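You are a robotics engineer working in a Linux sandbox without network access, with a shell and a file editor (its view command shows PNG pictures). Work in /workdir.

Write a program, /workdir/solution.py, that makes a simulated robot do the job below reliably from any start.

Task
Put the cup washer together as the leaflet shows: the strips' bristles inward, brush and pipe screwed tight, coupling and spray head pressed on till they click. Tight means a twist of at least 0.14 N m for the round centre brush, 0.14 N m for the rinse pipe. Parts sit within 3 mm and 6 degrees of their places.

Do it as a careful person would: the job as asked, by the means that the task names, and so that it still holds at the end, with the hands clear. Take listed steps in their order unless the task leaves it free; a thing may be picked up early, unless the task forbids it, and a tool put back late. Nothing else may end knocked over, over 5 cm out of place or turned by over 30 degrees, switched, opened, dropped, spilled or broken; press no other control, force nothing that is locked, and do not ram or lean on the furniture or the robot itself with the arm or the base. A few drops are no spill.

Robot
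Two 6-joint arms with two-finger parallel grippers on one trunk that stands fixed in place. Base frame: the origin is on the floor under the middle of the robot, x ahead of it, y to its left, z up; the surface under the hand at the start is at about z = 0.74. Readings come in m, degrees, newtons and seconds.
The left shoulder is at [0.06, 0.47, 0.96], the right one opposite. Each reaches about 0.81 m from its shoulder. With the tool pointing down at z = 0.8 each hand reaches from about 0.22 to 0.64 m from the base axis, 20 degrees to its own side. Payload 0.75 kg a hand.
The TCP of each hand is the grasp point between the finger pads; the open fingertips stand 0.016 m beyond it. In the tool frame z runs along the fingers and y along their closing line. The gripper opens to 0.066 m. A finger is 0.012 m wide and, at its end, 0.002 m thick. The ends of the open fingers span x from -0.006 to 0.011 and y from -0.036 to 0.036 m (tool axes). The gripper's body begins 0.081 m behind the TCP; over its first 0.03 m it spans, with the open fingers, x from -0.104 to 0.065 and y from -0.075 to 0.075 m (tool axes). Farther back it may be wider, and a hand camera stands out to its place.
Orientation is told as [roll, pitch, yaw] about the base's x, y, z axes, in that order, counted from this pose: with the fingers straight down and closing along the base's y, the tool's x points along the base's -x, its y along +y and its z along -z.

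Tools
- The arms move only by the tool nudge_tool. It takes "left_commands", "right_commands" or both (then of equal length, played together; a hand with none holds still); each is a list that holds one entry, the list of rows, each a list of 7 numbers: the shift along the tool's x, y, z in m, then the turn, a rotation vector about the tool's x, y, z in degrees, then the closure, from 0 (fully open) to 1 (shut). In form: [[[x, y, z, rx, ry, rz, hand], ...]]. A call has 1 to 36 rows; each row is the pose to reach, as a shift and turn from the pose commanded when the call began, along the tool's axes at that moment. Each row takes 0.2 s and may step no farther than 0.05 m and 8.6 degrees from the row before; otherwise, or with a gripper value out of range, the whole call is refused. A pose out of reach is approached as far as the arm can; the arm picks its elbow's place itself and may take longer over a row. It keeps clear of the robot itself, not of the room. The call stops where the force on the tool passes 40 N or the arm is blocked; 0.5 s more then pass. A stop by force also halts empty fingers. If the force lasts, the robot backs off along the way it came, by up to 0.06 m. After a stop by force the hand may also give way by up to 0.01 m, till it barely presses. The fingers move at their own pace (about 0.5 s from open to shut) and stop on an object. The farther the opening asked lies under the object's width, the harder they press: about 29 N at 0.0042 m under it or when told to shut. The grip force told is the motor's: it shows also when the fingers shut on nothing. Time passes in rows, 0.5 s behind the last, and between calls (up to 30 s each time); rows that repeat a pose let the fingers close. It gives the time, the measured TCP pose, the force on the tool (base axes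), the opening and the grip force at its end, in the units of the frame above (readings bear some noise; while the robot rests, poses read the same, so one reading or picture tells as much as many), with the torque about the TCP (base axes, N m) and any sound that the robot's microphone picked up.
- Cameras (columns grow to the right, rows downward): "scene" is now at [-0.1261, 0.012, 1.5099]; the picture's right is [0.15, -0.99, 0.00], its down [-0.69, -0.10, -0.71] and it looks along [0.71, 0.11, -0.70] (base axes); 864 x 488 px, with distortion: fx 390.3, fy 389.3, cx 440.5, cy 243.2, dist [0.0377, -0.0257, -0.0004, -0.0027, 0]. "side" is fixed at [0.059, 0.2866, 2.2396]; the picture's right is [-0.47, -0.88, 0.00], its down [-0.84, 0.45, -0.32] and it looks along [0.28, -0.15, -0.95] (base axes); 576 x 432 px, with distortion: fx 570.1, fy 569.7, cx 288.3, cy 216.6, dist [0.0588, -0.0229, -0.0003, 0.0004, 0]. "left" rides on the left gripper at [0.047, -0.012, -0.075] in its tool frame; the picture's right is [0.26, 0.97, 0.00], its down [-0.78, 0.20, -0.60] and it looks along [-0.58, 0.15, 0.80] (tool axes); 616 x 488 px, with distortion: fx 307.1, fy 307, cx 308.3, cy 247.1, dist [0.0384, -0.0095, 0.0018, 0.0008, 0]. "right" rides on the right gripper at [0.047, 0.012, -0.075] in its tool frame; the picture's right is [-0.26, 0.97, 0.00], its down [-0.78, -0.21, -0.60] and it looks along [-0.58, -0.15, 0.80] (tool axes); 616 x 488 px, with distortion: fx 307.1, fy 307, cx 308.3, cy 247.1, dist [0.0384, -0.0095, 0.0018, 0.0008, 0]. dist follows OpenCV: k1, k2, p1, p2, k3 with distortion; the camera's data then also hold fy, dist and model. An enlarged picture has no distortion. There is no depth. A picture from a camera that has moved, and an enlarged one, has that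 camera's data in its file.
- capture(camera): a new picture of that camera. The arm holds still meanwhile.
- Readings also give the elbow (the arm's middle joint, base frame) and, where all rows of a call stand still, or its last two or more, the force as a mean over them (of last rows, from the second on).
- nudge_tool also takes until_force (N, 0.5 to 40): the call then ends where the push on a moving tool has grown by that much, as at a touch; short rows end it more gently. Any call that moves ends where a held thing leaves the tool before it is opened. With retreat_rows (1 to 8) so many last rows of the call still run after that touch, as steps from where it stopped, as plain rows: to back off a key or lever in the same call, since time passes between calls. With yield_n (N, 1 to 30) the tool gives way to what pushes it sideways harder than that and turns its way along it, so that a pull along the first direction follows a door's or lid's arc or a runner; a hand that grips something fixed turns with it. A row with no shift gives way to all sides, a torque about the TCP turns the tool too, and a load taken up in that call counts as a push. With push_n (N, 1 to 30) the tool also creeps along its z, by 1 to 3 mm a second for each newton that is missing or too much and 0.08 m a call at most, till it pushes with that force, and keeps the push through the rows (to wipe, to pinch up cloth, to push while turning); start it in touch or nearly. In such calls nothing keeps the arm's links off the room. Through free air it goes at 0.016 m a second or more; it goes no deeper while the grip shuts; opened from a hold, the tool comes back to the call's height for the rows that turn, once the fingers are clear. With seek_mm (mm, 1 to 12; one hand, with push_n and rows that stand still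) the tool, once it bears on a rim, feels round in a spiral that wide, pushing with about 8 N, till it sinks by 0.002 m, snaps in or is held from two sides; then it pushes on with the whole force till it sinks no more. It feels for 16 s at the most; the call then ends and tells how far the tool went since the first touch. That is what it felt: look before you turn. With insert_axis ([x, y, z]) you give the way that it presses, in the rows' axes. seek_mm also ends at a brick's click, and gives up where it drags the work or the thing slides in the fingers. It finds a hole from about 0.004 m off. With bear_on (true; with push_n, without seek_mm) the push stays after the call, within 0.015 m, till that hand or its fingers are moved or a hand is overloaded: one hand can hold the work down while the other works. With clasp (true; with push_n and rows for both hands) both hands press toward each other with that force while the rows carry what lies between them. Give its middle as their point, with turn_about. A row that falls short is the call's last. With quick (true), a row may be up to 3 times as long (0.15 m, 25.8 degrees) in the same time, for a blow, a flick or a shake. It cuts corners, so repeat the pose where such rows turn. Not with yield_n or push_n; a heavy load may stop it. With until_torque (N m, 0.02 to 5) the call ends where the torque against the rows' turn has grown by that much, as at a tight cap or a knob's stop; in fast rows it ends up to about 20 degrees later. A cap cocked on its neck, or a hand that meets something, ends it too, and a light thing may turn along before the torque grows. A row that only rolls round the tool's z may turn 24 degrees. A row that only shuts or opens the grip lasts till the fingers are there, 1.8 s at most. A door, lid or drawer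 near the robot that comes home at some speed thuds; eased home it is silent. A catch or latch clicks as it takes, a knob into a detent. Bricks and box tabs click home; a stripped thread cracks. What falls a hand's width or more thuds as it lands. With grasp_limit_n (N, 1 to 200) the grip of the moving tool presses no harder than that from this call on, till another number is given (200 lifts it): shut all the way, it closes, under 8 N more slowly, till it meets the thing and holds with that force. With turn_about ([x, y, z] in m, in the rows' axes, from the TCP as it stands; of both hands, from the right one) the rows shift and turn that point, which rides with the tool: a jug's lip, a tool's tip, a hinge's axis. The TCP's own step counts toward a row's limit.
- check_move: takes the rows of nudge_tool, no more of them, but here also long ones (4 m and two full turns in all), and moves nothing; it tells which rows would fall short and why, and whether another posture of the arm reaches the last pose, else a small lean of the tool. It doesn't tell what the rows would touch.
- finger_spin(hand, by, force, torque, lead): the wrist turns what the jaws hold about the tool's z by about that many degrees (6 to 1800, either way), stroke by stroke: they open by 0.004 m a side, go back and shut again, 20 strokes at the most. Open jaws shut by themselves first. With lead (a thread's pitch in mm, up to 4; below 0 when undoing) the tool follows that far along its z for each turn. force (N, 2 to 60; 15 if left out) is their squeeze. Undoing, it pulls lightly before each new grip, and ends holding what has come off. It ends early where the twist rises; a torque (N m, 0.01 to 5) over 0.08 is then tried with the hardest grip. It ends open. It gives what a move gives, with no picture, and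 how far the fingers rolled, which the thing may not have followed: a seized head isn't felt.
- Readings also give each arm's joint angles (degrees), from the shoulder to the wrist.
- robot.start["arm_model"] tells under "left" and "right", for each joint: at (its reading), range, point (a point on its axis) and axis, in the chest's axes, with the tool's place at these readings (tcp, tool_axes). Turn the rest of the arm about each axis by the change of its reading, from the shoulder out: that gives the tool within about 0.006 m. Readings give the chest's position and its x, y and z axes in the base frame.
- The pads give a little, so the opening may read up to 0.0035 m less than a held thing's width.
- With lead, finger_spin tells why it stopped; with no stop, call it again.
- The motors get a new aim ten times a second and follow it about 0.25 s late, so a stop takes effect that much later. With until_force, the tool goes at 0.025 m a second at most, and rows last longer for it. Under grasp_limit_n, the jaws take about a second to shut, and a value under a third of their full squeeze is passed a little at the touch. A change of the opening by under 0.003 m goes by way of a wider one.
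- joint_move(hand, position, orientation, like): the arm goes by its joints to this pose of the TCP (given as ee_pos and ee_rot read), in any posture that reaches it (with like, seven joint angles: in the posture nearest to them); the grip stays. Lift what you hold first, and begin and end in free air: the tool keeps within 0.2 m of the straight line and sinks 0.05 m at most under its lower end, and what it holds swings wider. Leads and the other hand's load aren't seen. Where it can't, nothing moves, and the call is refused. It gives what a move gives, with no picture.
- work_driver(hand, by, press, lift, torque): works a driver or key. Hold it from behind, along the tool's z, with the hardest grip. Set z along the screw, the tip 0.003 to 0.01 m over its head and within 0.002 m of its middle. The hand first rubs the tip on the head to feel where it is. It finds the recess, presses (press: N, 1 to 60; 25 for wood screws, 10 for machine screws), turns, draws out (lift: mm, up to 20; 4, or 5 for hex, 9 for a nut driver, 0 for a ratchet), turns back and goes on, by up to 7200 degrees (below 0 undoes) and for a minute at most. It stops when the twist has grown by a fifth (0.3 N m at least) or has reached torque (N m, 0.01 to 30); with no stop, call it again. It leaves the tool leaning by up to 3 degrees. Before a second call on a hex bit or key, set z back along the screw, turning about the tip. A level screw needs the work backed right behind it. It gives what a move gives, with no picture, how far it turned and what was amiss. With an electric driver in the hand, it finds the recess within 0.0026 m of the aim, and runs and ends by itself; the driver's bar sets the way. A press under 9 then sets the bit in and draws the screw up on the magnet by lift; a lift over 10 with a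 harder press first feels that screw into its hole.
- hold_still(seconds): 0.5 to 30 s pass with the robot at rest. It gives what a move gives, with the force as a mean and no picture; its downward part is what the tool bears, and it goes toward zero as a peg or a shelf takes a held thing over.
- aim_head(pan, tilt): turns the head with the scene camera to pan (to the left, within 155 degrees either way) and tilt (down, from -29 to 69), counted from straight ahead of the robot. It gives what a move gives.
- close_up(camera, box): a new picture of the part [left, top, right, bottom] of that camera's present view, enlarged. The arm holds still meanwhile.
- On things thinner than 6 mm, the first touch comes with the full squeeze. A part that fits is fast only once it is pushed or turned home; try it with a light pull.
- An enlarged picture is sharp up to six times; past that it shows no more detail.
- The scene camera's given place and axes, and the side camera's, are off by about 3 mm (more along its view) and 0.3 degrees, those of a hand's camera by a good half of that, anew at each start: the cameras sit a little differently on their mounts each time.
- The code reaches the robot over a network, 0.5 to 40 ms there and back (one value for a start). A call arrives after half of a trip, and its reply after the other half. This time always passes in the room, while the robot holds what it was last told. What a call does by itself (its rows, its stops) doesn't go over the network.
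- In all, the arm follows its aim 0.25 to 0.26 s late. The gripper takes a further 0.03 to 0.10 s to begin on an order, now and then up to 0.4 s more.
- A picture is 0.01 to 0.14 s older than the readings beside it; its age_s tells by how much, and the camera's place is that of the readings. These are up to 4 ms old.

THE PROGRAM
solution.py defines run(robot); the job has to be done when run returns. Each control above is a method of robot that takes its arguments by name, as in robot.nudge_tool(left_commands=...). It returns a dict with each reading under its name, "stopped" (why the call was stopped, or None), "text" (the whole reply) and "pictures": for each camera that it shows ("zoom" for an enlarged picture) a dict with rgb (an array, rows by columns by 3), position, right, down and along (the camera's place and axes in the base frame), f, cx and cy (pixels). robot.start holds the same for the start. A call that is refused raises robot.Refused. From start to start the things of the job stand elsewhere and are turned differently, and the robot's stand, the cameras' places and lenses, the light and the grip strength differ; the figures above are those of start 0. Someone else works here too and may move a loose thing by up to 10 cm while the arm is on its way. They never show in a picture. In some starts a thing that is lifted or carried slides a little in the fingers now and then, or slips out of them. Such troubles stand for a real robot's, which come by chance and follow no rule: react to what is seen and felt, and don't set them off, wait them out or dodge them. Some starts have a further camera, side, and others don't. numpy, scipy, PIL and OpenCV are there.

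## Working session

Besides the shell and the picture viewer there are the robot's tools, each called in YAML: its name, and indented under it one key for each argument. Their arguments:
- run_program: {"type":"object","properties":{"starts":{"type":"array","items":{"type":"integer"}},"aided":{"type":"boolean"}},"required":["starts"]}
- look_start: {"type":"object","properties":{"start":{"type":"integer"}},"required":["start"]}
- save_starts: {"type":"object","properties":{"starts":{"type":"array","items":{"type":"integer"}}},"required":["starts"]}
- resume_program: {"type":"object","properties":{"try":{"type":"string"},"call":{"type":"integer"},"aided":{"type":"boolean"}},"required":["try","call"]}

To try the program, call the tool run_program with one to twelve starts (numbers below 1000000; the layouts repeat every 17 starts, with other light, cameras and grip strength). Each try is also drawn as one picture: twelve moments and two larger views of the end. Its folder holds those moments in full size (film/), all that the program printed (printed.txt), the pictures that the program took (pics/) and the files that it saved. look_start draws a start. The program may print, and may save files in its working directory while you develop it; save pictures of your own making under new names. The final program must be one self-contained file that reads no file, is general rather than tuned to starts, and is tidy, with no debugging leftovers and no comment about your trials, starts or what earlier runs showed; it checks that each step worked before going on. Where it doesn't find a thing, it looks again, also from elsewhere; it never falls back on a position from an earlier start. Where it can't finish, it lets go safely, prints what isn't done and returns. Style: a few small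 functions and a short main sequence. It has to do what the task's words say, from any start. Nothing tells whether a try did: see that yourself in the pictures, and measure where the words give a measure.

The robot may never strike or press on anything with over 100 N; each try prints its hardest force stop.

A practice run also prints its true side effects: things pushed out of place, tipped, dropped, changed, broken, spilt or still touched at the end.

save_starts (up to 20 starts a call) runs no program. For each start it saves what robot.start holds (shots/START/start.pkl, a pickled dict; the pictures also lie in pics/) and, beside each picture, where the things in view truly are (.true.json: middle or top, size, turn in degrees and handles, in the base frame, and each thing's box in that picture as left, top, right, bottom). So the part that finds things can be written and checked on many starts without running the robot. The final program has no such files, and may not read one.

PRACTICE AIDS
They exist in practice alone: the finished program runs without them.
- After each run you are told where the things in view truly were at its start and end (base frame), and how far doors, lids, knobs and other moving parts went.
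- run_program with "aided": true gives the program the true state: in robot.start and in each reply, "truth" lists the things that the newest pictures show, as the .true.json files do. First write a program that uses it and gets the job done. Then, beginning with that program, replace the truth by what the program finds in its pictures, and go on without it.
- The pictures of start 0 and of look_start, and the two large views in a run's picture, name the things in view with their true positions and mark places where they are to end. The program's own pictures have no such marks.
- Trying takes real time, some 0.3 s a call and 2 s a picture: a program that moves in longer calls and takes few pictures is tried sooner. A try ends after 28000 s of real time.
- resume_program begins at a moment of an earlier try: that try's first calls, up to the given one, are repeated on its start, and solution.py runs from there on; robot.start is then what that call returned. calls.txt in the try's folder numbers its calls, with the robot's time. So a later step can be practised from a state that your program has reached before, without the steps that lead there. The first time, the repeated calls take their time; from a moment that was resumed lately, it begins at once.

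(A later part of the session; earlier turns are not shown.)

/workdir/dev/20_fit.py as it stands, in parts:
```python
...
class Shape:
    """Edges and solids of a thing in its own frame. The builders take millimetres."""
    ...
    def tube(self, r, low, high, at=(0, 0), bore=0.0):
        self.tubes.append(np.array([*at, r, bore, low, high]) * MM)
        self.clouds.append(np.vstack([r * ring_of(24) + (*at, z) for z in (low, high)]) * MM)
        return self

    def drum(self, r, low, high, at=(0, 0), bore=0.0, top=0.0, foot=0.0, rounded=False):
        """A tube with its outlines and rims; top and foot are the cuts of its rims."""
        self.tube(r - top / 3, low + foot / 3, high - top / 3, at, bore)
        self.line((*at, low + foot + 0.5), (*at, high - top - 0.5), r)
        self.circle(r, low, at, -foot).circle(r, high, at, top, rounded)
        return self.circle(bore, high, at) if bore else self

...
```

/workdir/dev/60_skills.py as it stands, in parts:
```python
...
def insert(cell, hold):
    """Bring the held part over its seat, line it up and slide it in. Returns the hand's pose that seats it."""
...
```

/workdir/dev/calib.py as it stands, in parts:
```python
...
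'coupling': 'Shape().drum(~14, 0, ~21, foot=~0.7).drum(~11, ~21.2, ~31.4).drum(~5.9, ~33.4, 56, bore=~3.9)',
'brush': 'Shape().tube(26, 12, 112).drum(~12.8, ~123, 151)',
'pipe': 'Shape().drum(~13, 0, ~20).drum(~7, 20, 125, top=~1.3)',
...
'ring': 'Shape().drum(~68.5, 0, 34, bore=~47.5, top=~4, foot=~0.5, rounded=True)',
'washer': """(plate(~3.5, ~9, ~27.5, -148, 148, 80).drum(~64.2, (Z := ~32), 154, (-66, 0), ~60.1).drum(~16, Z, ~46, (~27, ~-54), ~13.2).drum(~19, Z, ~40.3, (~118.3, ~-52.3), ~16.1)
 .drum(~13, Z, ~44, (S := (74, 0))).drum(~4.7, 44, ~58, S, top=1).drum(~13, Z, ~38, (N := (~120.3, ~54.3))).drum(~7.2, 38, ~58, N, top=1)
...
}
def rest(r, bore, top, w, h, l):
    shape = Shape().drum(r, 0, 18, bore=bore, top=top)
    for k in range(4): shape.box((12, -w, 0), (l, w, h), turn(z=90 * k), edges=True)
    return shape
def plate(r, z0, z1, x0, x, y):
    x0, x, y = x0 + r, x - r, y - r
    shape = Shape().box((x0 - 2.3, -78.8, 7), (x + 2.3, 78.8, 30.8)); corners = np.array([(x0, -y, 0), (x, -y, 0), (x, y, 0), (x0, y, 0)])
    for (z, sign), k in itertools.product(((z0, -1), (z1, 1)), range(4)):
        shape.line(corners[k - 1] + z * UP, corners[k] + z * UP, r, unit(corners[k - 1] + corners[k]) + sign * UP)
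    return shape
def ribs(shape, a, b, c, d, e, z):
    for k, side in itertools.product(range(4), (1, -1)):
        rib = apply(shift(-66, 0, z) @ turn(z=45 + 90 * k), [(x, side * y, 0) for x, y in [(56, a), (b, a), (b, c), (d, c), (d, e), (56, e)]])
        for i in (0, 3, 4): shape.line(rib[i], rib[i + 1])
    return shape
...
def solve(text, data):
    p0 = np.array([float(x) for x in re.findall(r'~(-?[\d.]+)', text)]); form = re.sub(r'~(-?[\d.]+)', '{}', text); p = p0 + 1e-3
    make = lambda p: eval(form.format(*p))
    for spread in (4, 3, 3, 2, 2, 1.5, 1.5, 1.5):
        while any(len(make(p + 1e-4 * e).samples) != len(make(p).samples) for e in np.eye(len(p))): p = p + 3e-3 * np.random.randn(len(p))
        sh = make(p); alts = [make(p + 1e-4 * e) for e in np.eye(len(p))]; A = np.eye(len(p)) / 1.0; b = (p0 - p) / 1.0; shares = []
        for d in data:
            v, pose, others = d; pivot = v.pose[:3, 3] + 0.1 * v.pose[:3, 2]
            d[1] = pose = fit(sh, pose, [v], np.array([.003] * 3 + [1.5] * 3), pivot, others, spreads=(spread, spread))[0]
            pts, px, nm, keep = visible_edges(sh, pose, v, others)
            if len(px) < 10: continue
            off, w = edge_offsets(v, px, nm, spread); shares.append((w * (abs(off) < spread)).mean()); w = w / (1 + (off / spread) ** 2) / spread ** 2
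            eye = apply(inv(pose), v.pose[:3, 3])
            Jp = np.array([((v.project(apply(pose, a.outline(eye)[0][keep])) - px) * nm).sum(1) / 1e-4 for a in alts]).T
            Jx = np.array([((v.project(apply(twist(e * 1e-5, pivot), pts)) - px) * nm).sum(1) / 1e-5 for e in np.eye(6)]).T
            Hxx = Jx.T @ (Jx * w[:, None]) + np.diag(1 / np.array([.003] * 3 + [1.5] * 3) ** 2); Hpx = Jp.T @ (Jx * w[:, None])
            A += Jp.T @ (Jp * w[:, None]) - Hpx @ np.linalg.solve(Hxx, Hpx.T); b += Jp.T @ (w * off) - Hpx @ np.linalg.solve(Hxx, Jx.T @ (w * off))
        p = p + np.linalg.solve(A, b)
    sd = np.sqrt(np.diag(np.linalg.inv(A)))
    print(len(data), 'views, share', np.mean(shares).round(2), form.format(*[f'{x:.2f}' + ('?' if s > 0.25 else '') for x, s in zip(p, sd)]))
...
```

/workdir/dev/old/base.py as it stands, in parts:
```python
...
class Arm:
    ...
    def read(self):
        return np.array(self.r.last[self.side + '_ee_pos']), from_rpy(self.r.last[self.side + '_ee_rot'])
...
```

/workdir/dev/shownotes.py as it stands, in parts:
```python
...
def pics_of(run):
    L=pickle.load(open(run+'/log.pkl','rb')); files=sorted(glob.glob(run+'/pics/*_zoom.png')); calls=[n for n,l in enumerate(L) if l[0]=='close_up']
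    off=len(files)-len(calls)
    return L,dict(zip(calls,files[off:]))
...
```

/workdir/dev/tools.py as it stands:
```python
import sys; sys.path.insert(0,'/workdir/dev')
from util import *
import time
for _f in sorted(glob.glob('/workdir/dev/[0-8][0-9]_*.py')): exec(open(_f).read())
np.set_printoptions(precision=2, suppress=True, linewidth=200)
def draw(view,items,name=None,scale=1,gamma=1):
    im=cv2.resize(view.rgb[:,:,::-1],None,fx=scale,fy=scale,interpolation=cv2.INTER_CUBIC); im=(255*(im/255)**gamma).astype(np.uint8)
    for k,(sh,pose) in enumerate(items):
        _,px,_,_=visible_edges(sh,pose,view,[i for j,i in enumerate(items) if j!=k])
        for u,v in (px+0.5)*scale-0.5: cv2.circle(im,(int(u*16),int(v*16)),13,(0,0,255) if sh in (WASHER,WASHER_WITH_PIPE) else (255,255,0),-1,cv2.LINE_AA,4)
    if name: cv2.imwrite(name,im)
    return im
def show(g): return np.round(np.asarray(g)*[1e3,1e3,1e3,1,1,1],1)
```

View /workdir/view/a.png

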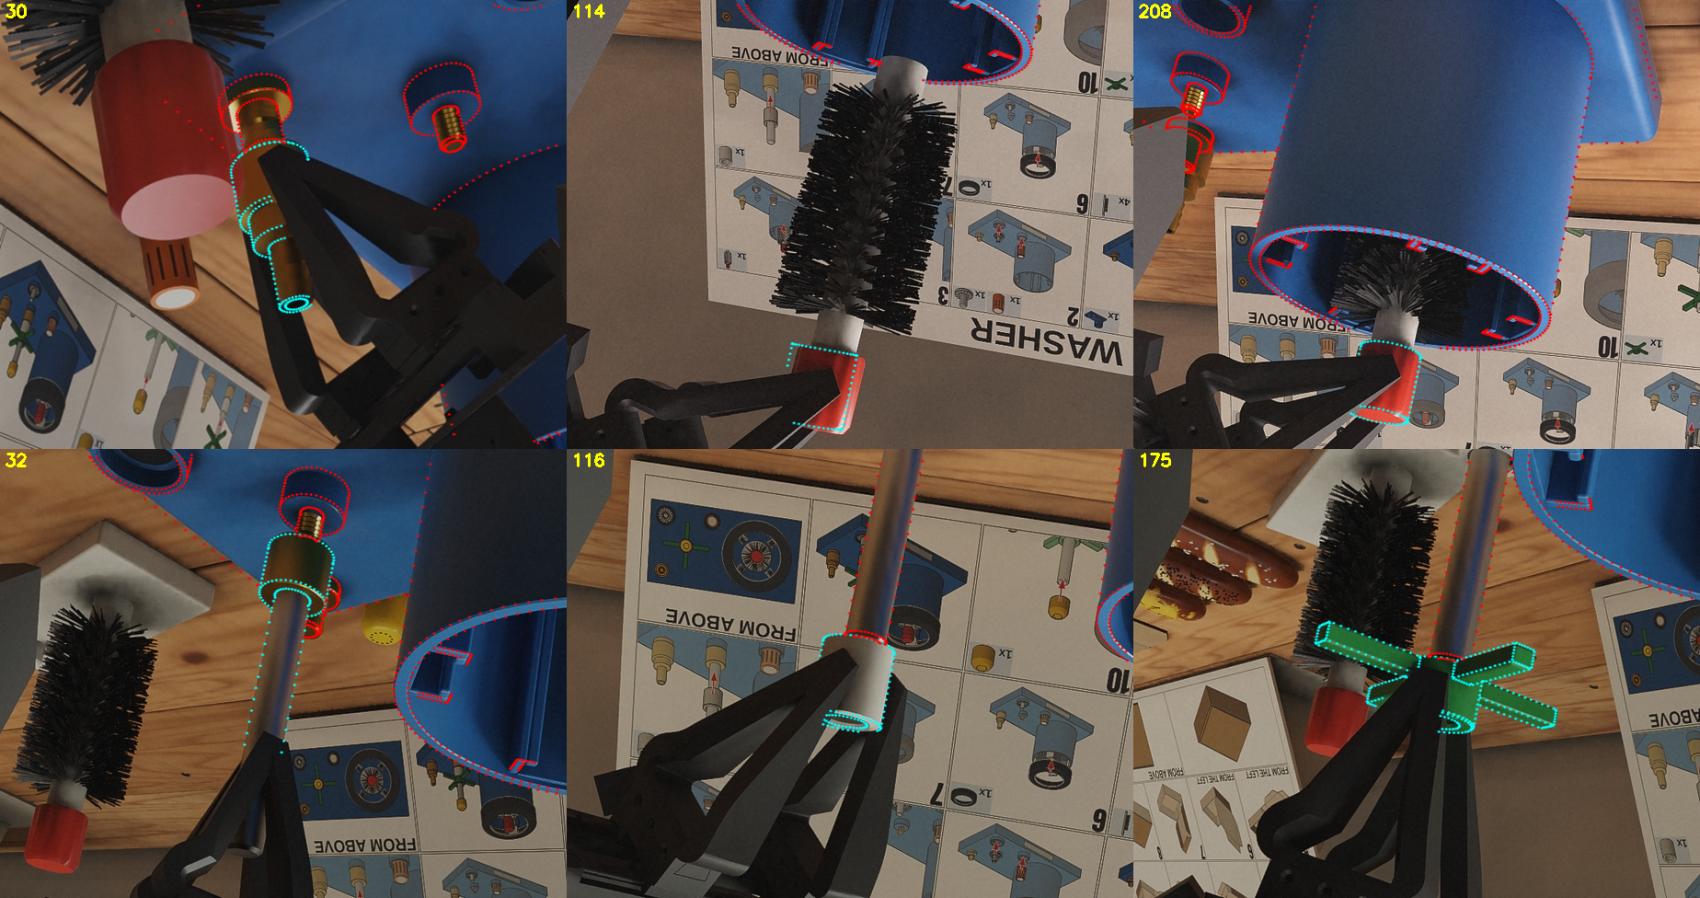

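```bash
cd /workdir; python3 - <<'E'
s=open('/workdir/dev/calib.py').read()
a=s.index("'washer': "); b=s.index("}\ndef rest(")
s=s[:a]+''''washer': """(plate(~4.5, ~10, ~29.5, -148, 148, 80).drum(~64, 34, 154, (-66, 0), ~60).drum(~16, 34, ~46, (~27, ~-54), ~13.2).drum(~19, 34, ~42, (~118.3, ~-52.5), ~16.1)
 .drum(~13, 34, ~46, (S := (74, 0))).drum(~4.5, 46, ~58, S, top=1).drum(~13, 34, ~40, (N := (~120.3, ~54.3))).drum(~7, 40, ~58.5, N, top=1)
 .ribs(~12.7, ~48.5, ~9.5, ~47, ~15.8, ~152))""",
'''+s[b:]
s=s.replace("(x + 2.3, 78.8, 30.8)","(x + 2.3, 78.8, 32.5)").replace("(4, 3, 3, 2, 2, 1.5, 1.5, 1.5)","(6, 4, 4, 3, 3, 2, 2, 2, 1.5, 1.5, 1.5)")
s=s.replace("'Shape().tube(26, 12, 112).drum(~12.8, ~123, 151)'","'Shape().tube(26, 16, 110).drum(~13, ~123, 151).drum(~9, 0, 16).drum(~9, 110, 123)'")
open('/workdir/dev/calib.py','w').write(s)
E
python3 dev/calib.py washer 011 012 013 014; python3 - <<'E'
import sys; sys.path.insert(0,'/workdir/dev')
from shownotes import *
tiles=[]
for run,n,box in (('014_start9',30,(200,60,370,200)),('014_start9',114,(300,30,470,170)),('014_start9',114,(220,300,390,440)),('013_start9',83,(30,0,290,214)),('013_start9',83,(440,30,616,175)),('014_start1',32,(260,10,430,150))):
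    L,files=pics_of(glob.glob('runs/'+run)[0]); im=cv2.imread(files[n])[box[1]:box[3],box[0]:box[2]]
    tiles.append((255*(cv2.resize(im,(510,420),interpolation=cv2.INTER_CUBIC)/255)**0.65).astype(np.uint8))
cv2.imwrite('view/a.png',np.vstack([np.hstack(tiles[:3]),np.hstack(tiles[3:])]))
E
```

```text
washer 52 views, share 0.82 (plate(4.85?, 10.58?, 28.20, -148, 148, 80).drum(64.04, 34, 154, (-66, 0), 59.97).drum(13.57, 34, 45.84, (27.05, -54.48), 13.65).drum(18.03, 34, 42.75, (116.93, -53.34), 15.80)
 .drum(12.73, 34, 45.70, (S := (74, 0))).drum(3.51, 46, 56.53, S, top=1).drum(12.83, 34, 39.65, (N := (120.41, 54.47))).drum(7.23, 40, 58.01, N, top=1)
 .ribs(12.66, 48.50?, 9.50?, 46.94, 15.79, 151.95))
```

View /workdir/view/a.png

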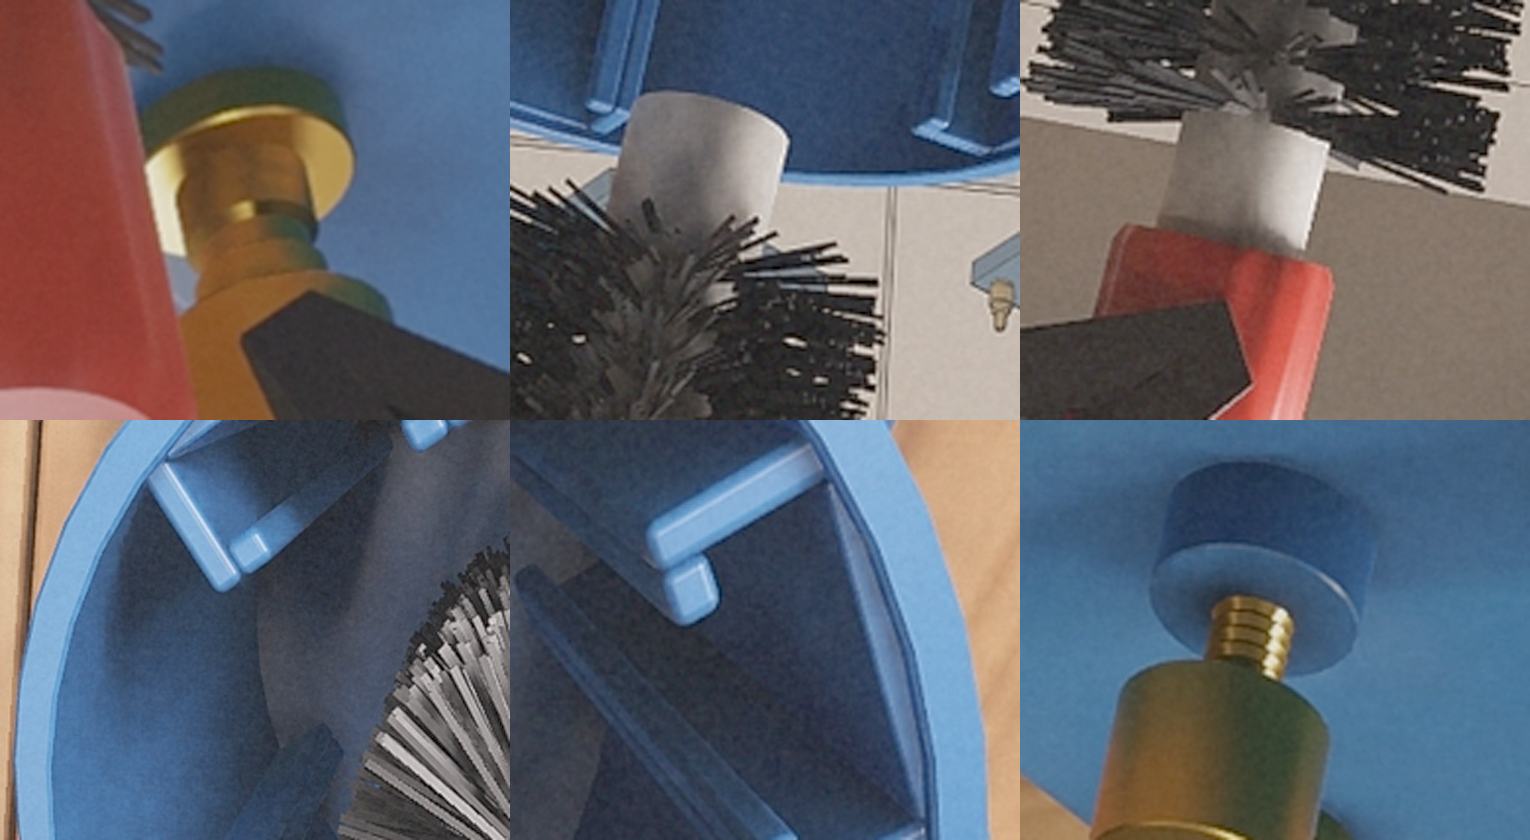

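```bash
cd /workdir && ls -la dev && wc -l dev/*.py
```

```text
total 144
drwxr-xr-x 3 agent agent  4096 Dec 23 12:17 .
drwxr-xr-x 9 agent agent  4096 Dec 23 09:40 ..
-rw-r--r-- 1 agent agent  1743 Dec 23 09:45 10_geometry.py
-rw-r--r-- 1 agent agent 12185 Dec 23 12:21 20_fit.py
-rw-r--r-- 1 agent agent  2811 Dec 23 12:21 25_shapes.py
-rw-r--r-- 1 agent agent  3099 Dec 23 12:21 30_kin.py
-rw-r--r-- 1 agent agent  4314 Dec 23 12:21 40_arm.py
-rw-r--r-- 1 agent agent  6254 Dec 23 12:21 45_rig.py
-rw-r--r-- 1 agent agent  5395 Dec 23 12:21 50_plan.py
-rw-r--r-- 1 agent agent 11095 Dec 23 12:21 60_skills.py
-rw-r--r-- 1 agent agent  2410 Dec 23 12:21 begin.py
-rwxr-xr-x 1 agent agent   305 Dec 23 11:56 build.sh
-rw-r--r-- 1 agent agent  4871 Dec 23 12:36 calib.py
-rw-r--r-- 1 agent agent  3996 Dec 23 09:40 e6.py
-rw-r--r-- 1 agent agent  2093 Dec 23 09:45 e7.py
-rw-r--r-- 1 agent agent  2772 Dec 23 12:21 e8.py
-rw-r--r-- 1 agent agent   748 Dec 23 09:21 layouts.py
-rw-r--r-- 1 agent agent  2676 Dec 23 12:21 log.py
-rw-r--r-- 1 agent agent   708 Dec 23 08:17 mont.py
drwxr-xr-x 2 agent agent  4096 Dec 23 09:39 old
-rw-r--r-- 1 agent agent  1123 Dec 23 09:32 plot.py
-rw-r--r-- 1 agent agent  1476 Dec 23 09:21 plot_layouts.py
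-rw-r--r-- 1 agent agent  1587 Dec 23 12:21 shownotes.py
-rw-r--r-- 1 agent agent  1695 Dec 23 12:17 stiff.py
-rw-r--r-- 1 agent agent   478 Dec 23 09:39 t_find.py
-rw-r--r-- 1 agent agent  1140 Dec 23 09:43 t_parts.py
-rw-r--r-- 1 agent agent   803 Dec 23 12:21 tools.py
-rw-r--r-- 1 agent agent   460 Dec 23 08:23 util.py
   71 dev/10_geometry.py
  228 dev/20_fit.py
   60 dev/25_shapes.py
   62 dev/30_kin.py
   90 dev/40_arm.py
  111 dev/45_rig.py
  113 dev/50_plan.py
  237 dev/60_skills.py
   36 dev/begin.py
   66 dev/calib.py
   58 dev/e6.py
   37 dev/e7.py
   47 dev/e8.py
   10 dev/layouts.py
   45 dev/log.py
   15 dev/mont.py
   15 dev/plot.py
   22 dev/plot_layouts.py
   20 dev/shownotes.py
   26 dev/stiff.py
    6 dev/t_find.py
   15 dev/t_parts.py
   13 dev/tools.py
   11 dev/util.py
 1414 total
```

```bash
cd /workdir && cat dev/10_geometry.py dev/20_fit.py dev/25_shapes.py
```

```text
"""Assemble the cup washer as its leaflet shows."""
import itertools
from dataclasses import dataclass

import cv2
import numpy as np
from scipy.spatial import ConvexHull
from scipy.spatial.transform import Rotation

MM = 0.001
TABLE = 0.74
UP = np.array([0.0, 0.0, 1.0])


# ---------------------------------------------------------------- poses (4 x 4 matrices)

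def turn(x=0.0, y=0.0, z=0.0):
    """The pose that turns by this rotation vector, in degrees."""
    pose = np.eye(4)
    pose[:3, :3] = cv2.Rodrigues(np.radians(np.array([x, y, z], float)))[0]
    return pose


def shift(x=0.0, y=0.0, z=0.0):
    pose = np.eye(4)
    pose[:3, 3] = x, y, z
    return pose


def inv(pose):
    out = np.eye(4)
    out[:3, :3] = pose[:3, :3].T
    out[:3, 3] = -out[:3, :3] @ pose[:3, 3]
    return out


def apply(pose, points):
    return np.asarray(points) @ pose[:3, :3].T + pose[:3, 3]


def rotvec(pose):
    return Rotation.from_matrix(pose[:3, :3]).as_rotvec(degrees=True)


def twist(step, pivot):
    """The motion that turns by step[3:] degrees about pivot and shifts by step[:3]."""
    return shift(*(pivot + step[:3])) @ turn(*step[3:]) @ shift(*-pivot)


def gap(start, end, pivot=None):
    """The step, in base axes and about pivot, whose twist leads from one pose to another."""
    pivot, motion = start[:3, 3] if pivot is None else pivot, end @ inv(start)
    return np.r_[apply(motion, pivot) - pivot, rotvec(motion)]


def bearing(vector):
    return np.degrees(np.arctan2(vector[1], vector[0]))


def wrap(angle, period=360.0):
    return (angle + period / 2) % period - period / 2


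def norm(vector):
    return np.linalg.norm(vector, axis=-1)


def unit(vector):
    return vector / (norm(vector)[..., None] + 1e-12)


# ---------------------------------------------------------------- shapes, and fitting them to pictures

class Shape:
    """Edges and solids of a thing in its own frame. The builders take millimetres."""

    def __init__(self):
        self.samples = np.zeros((0, 10))
        self.tubes, self.hulls, self.clouds = [], [], []

    def _edge(self, points, tangents, radius, facing):
        for r in sorted({radius, -radius}):
            rows = np.c_[points * MM, tangents, 0 * points + facing, np.full(len(points), r * MM)]
            self.samples = np.vstack([self.samples, rows])
        return self

    def circle(self, r, z, at=(0, 0), cut=0.0, rounded=False):
        """A level rim with a chamfer or a rounding: cut is above zero for an upper rim, below zero for a lower one."""
        rim = ring_of(24 + 6 * round(r / 4))
        along, facing = np.cross(UP, rim), unit(rim + np.sign(cut) * UP)
        if rounded:
            return self._edge((r - abs(cut)) * rim + (*at, z - cut), along, abs(cut), facing)
        self._edge(r * rim + (*at, z - cut), along, 0, facing * (cut > 0))
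        return self._edge((r - abs(cut)) * rim + (*at, z), along, 0, facing * (cut < 0)) if cut else self

    def line(self, start, end, radius=0.0, facing=(0, 0, 0)):
        """A straight edge; with a radius, the outlines of a rod, or of its quarter that faces one way."""
        way = np.subtract(end, start, dtype=float)
        count = int(2 + 2 * np.sqrt(norm(way)))
        points = start + np.outer((np.arange(count) + 0.5) / count, way)
        return self._edge(points, np.tile(unit(way), (count, 1)), radius, unit(np.array(facing, float)))

    def tube(self, r, low, high, at=(0, 0), bore=0.0):
        self.tubes.append(np.array([*at, r, bore, low, high]) * MM)
        self.clouds.append(np.vstack([r * ring_of(24) + (*at, z) for z in (low, high)]) * MM)
        return self

    def drum(self, r, low, high, at=(0, 0), bore=0.0, top=0.0, foot=0.0, rounded=False):
        """A tube with its outlines and rims; top and foot are the cuts of its rims."""
        self.tube(r - top / 3, low + foot / 3, high - top / 3, at, bore)
        self.line((*at, low + foot + 0.5), (*at, high - top - 0.5), r)
        self.circle(r, low, at, -foot).circle(r, high, at, top, rounded)
        return self.circle(bore, high, at) if bore else self

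    def hull(self, corners):
        self.clouds.append(np.array(corners) * MM)
        self.hulls.append(np.unique(ConvexHull(self.clouds[-1]).equations.round(6), axis=0))
        return self

    def box(self, low, high, place=np.eye(4), edges=False):
        corners = apply(place, list(itertools.product(*zip(low, high))))
        for a, b in itertools.combinations(range(8 * edges), 2):
            if a ^ b in (1, 2, 4):
                self.line(corners[a], corners[b])
        return self.hull(corners)

    def outline(self, eye):
        """Points and tangents of all edges as they would be seen from eye, and which of them exist from there."""
        points, tangents, facing, radius = np.split(self.samples, (3, 6, 9), axis=1)
        across = unit(np.cross(tangents, eye - points))
        toward = np.cross(across, tangents)
        sine = radius / np.maximum(np.abs(((eye - points) * toward).sum(1, keepdims=True)), 2 * np.abs(radius) + 1e-6)
        bulge = radius * (across * np.sqrt(1 - sine ** 2) + toward * sine)
        shown = np.where(radius == 0, unit(eye - points), unit(bulge) - 0.68 * facing)
        return points + bulge, tangents, (shown * facing).sum(1) >= 0

    def hides(self, points, eye):
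        """Which points lie behind the solids, seen from eye."""
        way, far = unit(eye - points) + 1e-9, norm(eye - points)
        depth = np.zeros(len(points))
        for x, y, r, bore, low, high in self.tubes:
            ends = np.sort((np.array([low, high]) - points[:, 2:]) / way[:, 2:], 1).clip(0, far[:, None])
            offset, flat = points[:, :2] - (x, y), (way[:, :2] ** 2).sum(1)
            middle = -(offset * way[:, :2]).sum(1) / flat
            for radius, sign in ((r - 0.2 * MM, 1), (bore and bore + 0.2 * MM, -1)):
                half = np.sqrt(np.maximum(middle ** 2 - ((offset ** 2).sum(1) - radius ** 2) / flat, 0))
                depth += sign * (np.minimum(ends[:, 1], middle + half) - np.maximum(ends[:, 0], middle - half)).clip(0)
        for planes in self.hulls:
            slope = way @ planes[:, :3].T
            cross = -(points @ planes[:, :3].T + planes[:, 3] + 0.1 * MM) / slope
            leave = np.minimum(np.where(slope > 0, cross, np.inf).min(1), far)
            depth += (leave - np.where(slope < 0, cross, 0).max(1).clip(0)).clip(0)
        return depth > 1.2 * MM

    def distance(self, points):
        """About how far the points are from the solids; below zero inside."""
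        nearest = np.full(points.shape[:-1], np.inf)
        for x, y, r, bore, low, high in self.tubes:
            radial = norm(points[..., :2] - (x, y))
            sideways = np.maximum(radial - r, bore - radial if bore else -1)
            nearest = np.minimum(nearest, np.maximum(sideways, np.maximum(low - points[..., 2], points[..., 2] - high)))
        for planes in self.hulls:
            nearest = np.minimum(nearest, (points @ planes[:, :3].T + planes[:, 3]).max(-1))
        return nearest


def ring_of(count):
    angles = np.linspace(0, 2 * np.pi, count, endpoint=False)
    return np.c_[np.cos(angles), np.sin(angles), 0 * angles]


class View:
    """An enlarged picture, its camera's pose (x right, y down, z along) and the (shape, pose) pairs in the way."""

    def __init__(self, picture):
        self.f, self.centre = picture["f"], np.array([picture["cx"], picture["cy"]])
        self.rgb = np.ascontiguousarray(picture["rgb"], np.uint8)
        self.size = np.array(self.rgb.shape[1::-1])
        self.pose = shift(*picture["position"])
        self.pose[:3, :3] = Rotation.from_matrix(np.c_[picture["right"], picture["down"], picture["along"]]).as_matrix()
        self.hand, self._blurred = None, {}

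    def project(self, points):
        local = apply(inv(self.pose), points)
        return self.f * local[..., :2] / np.maximum(local[..., 2:], 1e-3) + self.centre

    def on_plane(self, pixels, z):
        flat = (np.asarray(pixels, float) - self.centre) / self.f
        rays, eye = flat @ self.pose[:3, :2].T + self.pose[:3, 2], self.pose[:3, 3]
        return eye + rays * (z - eye[2]) / np.minimum(rays[..., 2:], -1e-3)

    def frames(self, pixels, margin=5):
        return ((pixels > margin) & (pixels < self.size - 1 - margin)).all(-1)

    def shows(self, points, bodies=()):
        """Which points are in the picture and hidden neither by the bodies nor by the camera's own hand."""
        seen = self.frames(self.project(points))
        for shape, pose in (*bodies, *([(self.hand[0], self.pose @ self.hand[1])] if self.hand else [])):
            seen[seen] = ~shape.hides(apply(inv(pose), points[seen]), apply(inv(pose), self.pose[:3, 3]))
        return seen

    def silhouette(self, shape, pose, shrink=1):
        mask = np.zeros(self.size[::-1] // shrink, np.uint8)
        for cloud in shape.clouds:
            pixels = np.clip(self.project(apply(pose, cloud)) / shrink, -9999, 9999)
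            cv2.fillConvexPoly(mask, cv2.convexHull(pixels.round().astype(np.int32)), 1)
        return mask

    def colours(self, pixels, blur=0.7):
        if blur not in self._blurred:
            self._blurred[blur] = cv2.GaussianBlur(self.rgb.astype(np.float32), (0, 0), blur)
        return sample(self._blurred[blur], pixels)

    def contrast(self, pixels, normals, blur):
        """How sharply the colour changes across the normals, between 0 and 1."""
        reach = normals * max(blur, 0.8)
        a, b = self.colours(pixels + reach, blur), self.colours(pixels - reach, blur)
        step = norm(a - b) / np.sqrt(norm(a + b) + 60)
        return step / (step + 1.0)


def sample(image, pixels):
    """The image's values at a table of pixels."""
    return cv2.remap(image, pixels.astype(np.float32), None, cv2.INTER_LINEAR, borderMode=cv2.BORDER_REPLICATE)


def visible_edges(shape, pose, view, others=()):
    """Places, pixels and picture normals of the shape's edges that the view shows."""
    points, tangents, keep = shape.outline(apply(inv(pose), view.pose[:3, 3]))
    points, tangents = apply(pose, points), tangents @ pose[:3, :3].T
    keep[keep] = view.shows(points[keep], ((shape, pose), *others))
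    pixels = view.project(points[keep])
    along = unit(view.project(points[keep] + tangents[keep] * 1e-4) - pixels)
    return points[keep], pixels, along[:, ::-1] * (1, -1), keep


def edge_offsets(view, pixels, normals, spread):
    """How far along its normal each edge is found in the picture, and with what weight."""
    blur = float(np.clip(round(spread / 3), 0.7, 2))
    steps = np.arange(-2.5 * spread - 1.5, 2.5 * spread + 1.6, blur * 0.7)
    rows = pixels[:, None] + steps[:, None] * normals[:, None]
    side = normals[:, None, ::-1] * (1.5, -1.5) * blur
    power = sum(view.contrast(rows + k * side, normals[:, None], blur) for k in (-1, 0, 1)) / 3
    before, here, after = power[:, :-2], power[:, 1:-1], power[:, 2:]
    peaks = steps[1:-1] + (steps[1] - steps[0]) * (after - before) / (2 * np.maximum(2 * here - before - after, 1e-6))
    weight = ((here > before) & (here >= after)) * here ** 3 * np.exp(-0.5 * (peaks / spread) ** 2)
    total = weight.sum(1)
    return (weight * peaks).sum(1) / (total + 1e-9), total / (total + 0.015)


def fit(shape, pose, views, sigma, pivot=None, others=(), prior=None, axes=np.eye(3), spreads=(8, 6, 4, 3, 2, 1.5, 1.5)):
    """Move the shape till its edges lie on those in the views.

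    sigma tells how far (m, degrees; along and about the axes, through pivot) the truth may be from prior.
    Returns the pose, the share of the visible edges that were found, and the pose's covariance.
    """
    prior = pose if prior is None else prior
    pivot = prior[:3, 3] if pivot is None else pivot
    state, basis = gap(prior, pose, pivot), np.kron(np.eye(2), axes)
    stiffness = basis / np.maximum(sigma, 1e-6) ** 2 @ basis.T
    for spread in spreads:
        matrix, pull, found, count = stiffness.copy(), -stiffness @ state, 0.0, 0
        for view in views:
            points, pixels, normals, _ = visible_edges(shape, pose, view, others)
            if len(points) == 0:
                continue
            offsets, weight = edge_offsets(view, pixels, normals, spread)
            local = apply(inv(view.pose), points)
            slope = np.c_[normals, -(normals * local[:, :2]).sum(1) / local[:, 2]] * view.f / local[:, 2:]
            slope = slope @ view.pose[:3, :3].T
            jacobian = np.c_[slope, np.radians(np.cross(points - pivot - state[:3], slope))]
            found, count = found + (weight * (np.abs(offsets) < spread)).sum(), count + len(points)
            weight = weight / (1 + (offsets / spread) ** 2) / (spread ** 2 * (1 + len(points) / 60))
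            matrix += jacobian.T @ (jacobian * weight[:, None])
            pull += jacobian.T @ (offsets * weight)
        state = state + np.linalg.solve(matrix, pull)
        pose = twist(state, pivot) @ prior
    return pose, found / max(count, 30), np.linalg.inv(matrix)


def best_shifts(shape, pose, view, reach, others=(), count=2):
    """The shifts in the picture, up to reach pixels, at which the shape's edges match best."""
    _, pixels, normals, _ = visible_edges(shape, pose, view, others)
    if len(pixels) < 10:
        return []
    pick = np.linspace(0, len(pixels) - 1, min(len(pixels), 200)).astype(int)
    steps = np.linspace(-reach, reach, 41)
    grid, blur = np.stack(np.meshgrid(steps, steps), -1).reshape(-1, 2), 2.0 if reach > 30 else 1.0
    spots = pixels[pick] + grid[:, None]
    across = view.contrast(spots, normals[pick][None], blur)
    along = view.contrast(spots, normals[pick][None, :, ::-1] * (1, -1), blur)
    score = ((across - 0.7 * along) * view.frames(spots)).mean(1)
    shifts = []
    for _ in range(count):
        shifts.append(grid[score.argmax()])
        score[norm(grid - shifts[-1]) < 8] = -1
    return shifts


# ---------------------------------------------------------------- the washer, its parts and the hand

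POT, CAGE, SIEVE, STUD, NIPPLE = (-68, 0), (26, -54), (118, -52), (72, 0), (120, 54)


def washer_shape():
    shape = Shape().box((-146.8, -78.8, 7), (146.8, 78.8, 30.8))
    corners = np.array([(-144.5, -76.5, 0), (144.5, -76.5, 0), (144.5, 76.5, 0), (-144.5, 76.5, 0)])
    for (z, sign), k in itertools.product(((9.5, -1), (28.5, 1)), range(4)):
        shape.line(corners[k - 1] + z * UP, corners[k] + z * UP, 3.5, unit(corners[k - 1] + corners[k]) + sign * UP)
    shape.drum(64.3, 32, 154, POT, 60.2).circle(11, 39.5, POT)
    shape.drum(16, 32, 46, CAGE, 13.4).drum(19, 32, 40.8, SIEVE, 16.5)
    shape.drum(13, 32, 44, STUD).drum(4.7, 44, 58, STUD, top=1.2)
    shape.drum(13, 32, 38, NIPPLE).drum(7.5, 38, 56, NIPPLE, top=1.3)
    for k, side in itertools.product(range(4), (1, -1)):
        rib = [(56, 13.2), (48.5, 13.2), (48.5, 9.5), (46.5, 9.5), (46.5, 16), (56, 16)]
        rib = apply(shift(*POT, 152) @ turn(z=45 + 90 * k), [(x, side * y, 0) for x, y in rib])
        for a in (0, 3, 4):
            shape.line(rib[a], rib[a + 1])
    return shape


def pipe_on(shape, at=(0, 0), z=0):
    return shape.drum(13, z, z + 20, at).drum(7, z + 20, z + 125, at, top=1.3)


def rest_shape():
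    shape = Shape().drum(12.8, 0, 18, bore=8.2, top=0.5)
    for k in range(4):
        shape.box((12, -3.7, 0), (45.2, 3.7, 6), turn(z=90 * k), edges=True)
    return shape


def hand_shape(opening):
    """The fingers, in the tool's frame."""
    shape = Shape()
    for side in (1, -1):
        shape.hull([(x, side * (y + opening / 2 / MM), z) for z, xs, ys in
                    ((17, (0, 8), (0, 2)), (-52, (-28, 29), (3, 28)), (-81, (-20, 20), (3, 28))) for x in xs for y in ys])
    return shape


WASHER, WASHER_WITH_PIPE = washer_shape(), pipe_on(washer_shape(), STUD, 46)
TABLE_TOP = Shape().box((-2000, -2000, -50), (2000, 2000, 0)), shift(z=TABLE)
BODY_BOXES = (((-30, -75, -108), (30, 75, -81)), ((30, -22, -100), (66, 22, -72)),
              ((-104, -24, -150), (-55, 24, -100)), ((-30, -32, -235), (30, 32, -120)))
SHAPES = {
    "cage": Shape().drum(12, 0, 38, top=0.6, foot=1.3).circle(10.3, 38),
    "sieve": Shape().drum(15, 0, 5, foot=1).drum(6, 5, 28, top=1.4),
    "coupling": Shape().drum(14, 0, 21, foot=0.7).drum(11, 21, 31.4).drum(5.9, 33.4, 56, bore=3.9),
    "brush": Shape().tube(26, 12, 112).drum(12.8, 123, 151),
    "strip": Shape().box((-3, -12, 0), (3, 12, 140), edges=True).box((3, -12, 20), (19, 12, 114)),
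    "ring": Shape().drum(68.5, 0, 34, bore=47.5, top=4, foot=0.5, rounded=True),
    "pipe": pipe_on(Shape()),
    "sleeve": Shape().drum(12, 0, 26, bore=7.4),
    "rest": rest_shape(),
    "head": Shape().drum(12, 0, 22, top=6, foot=0.5, rounded=True),
}
```

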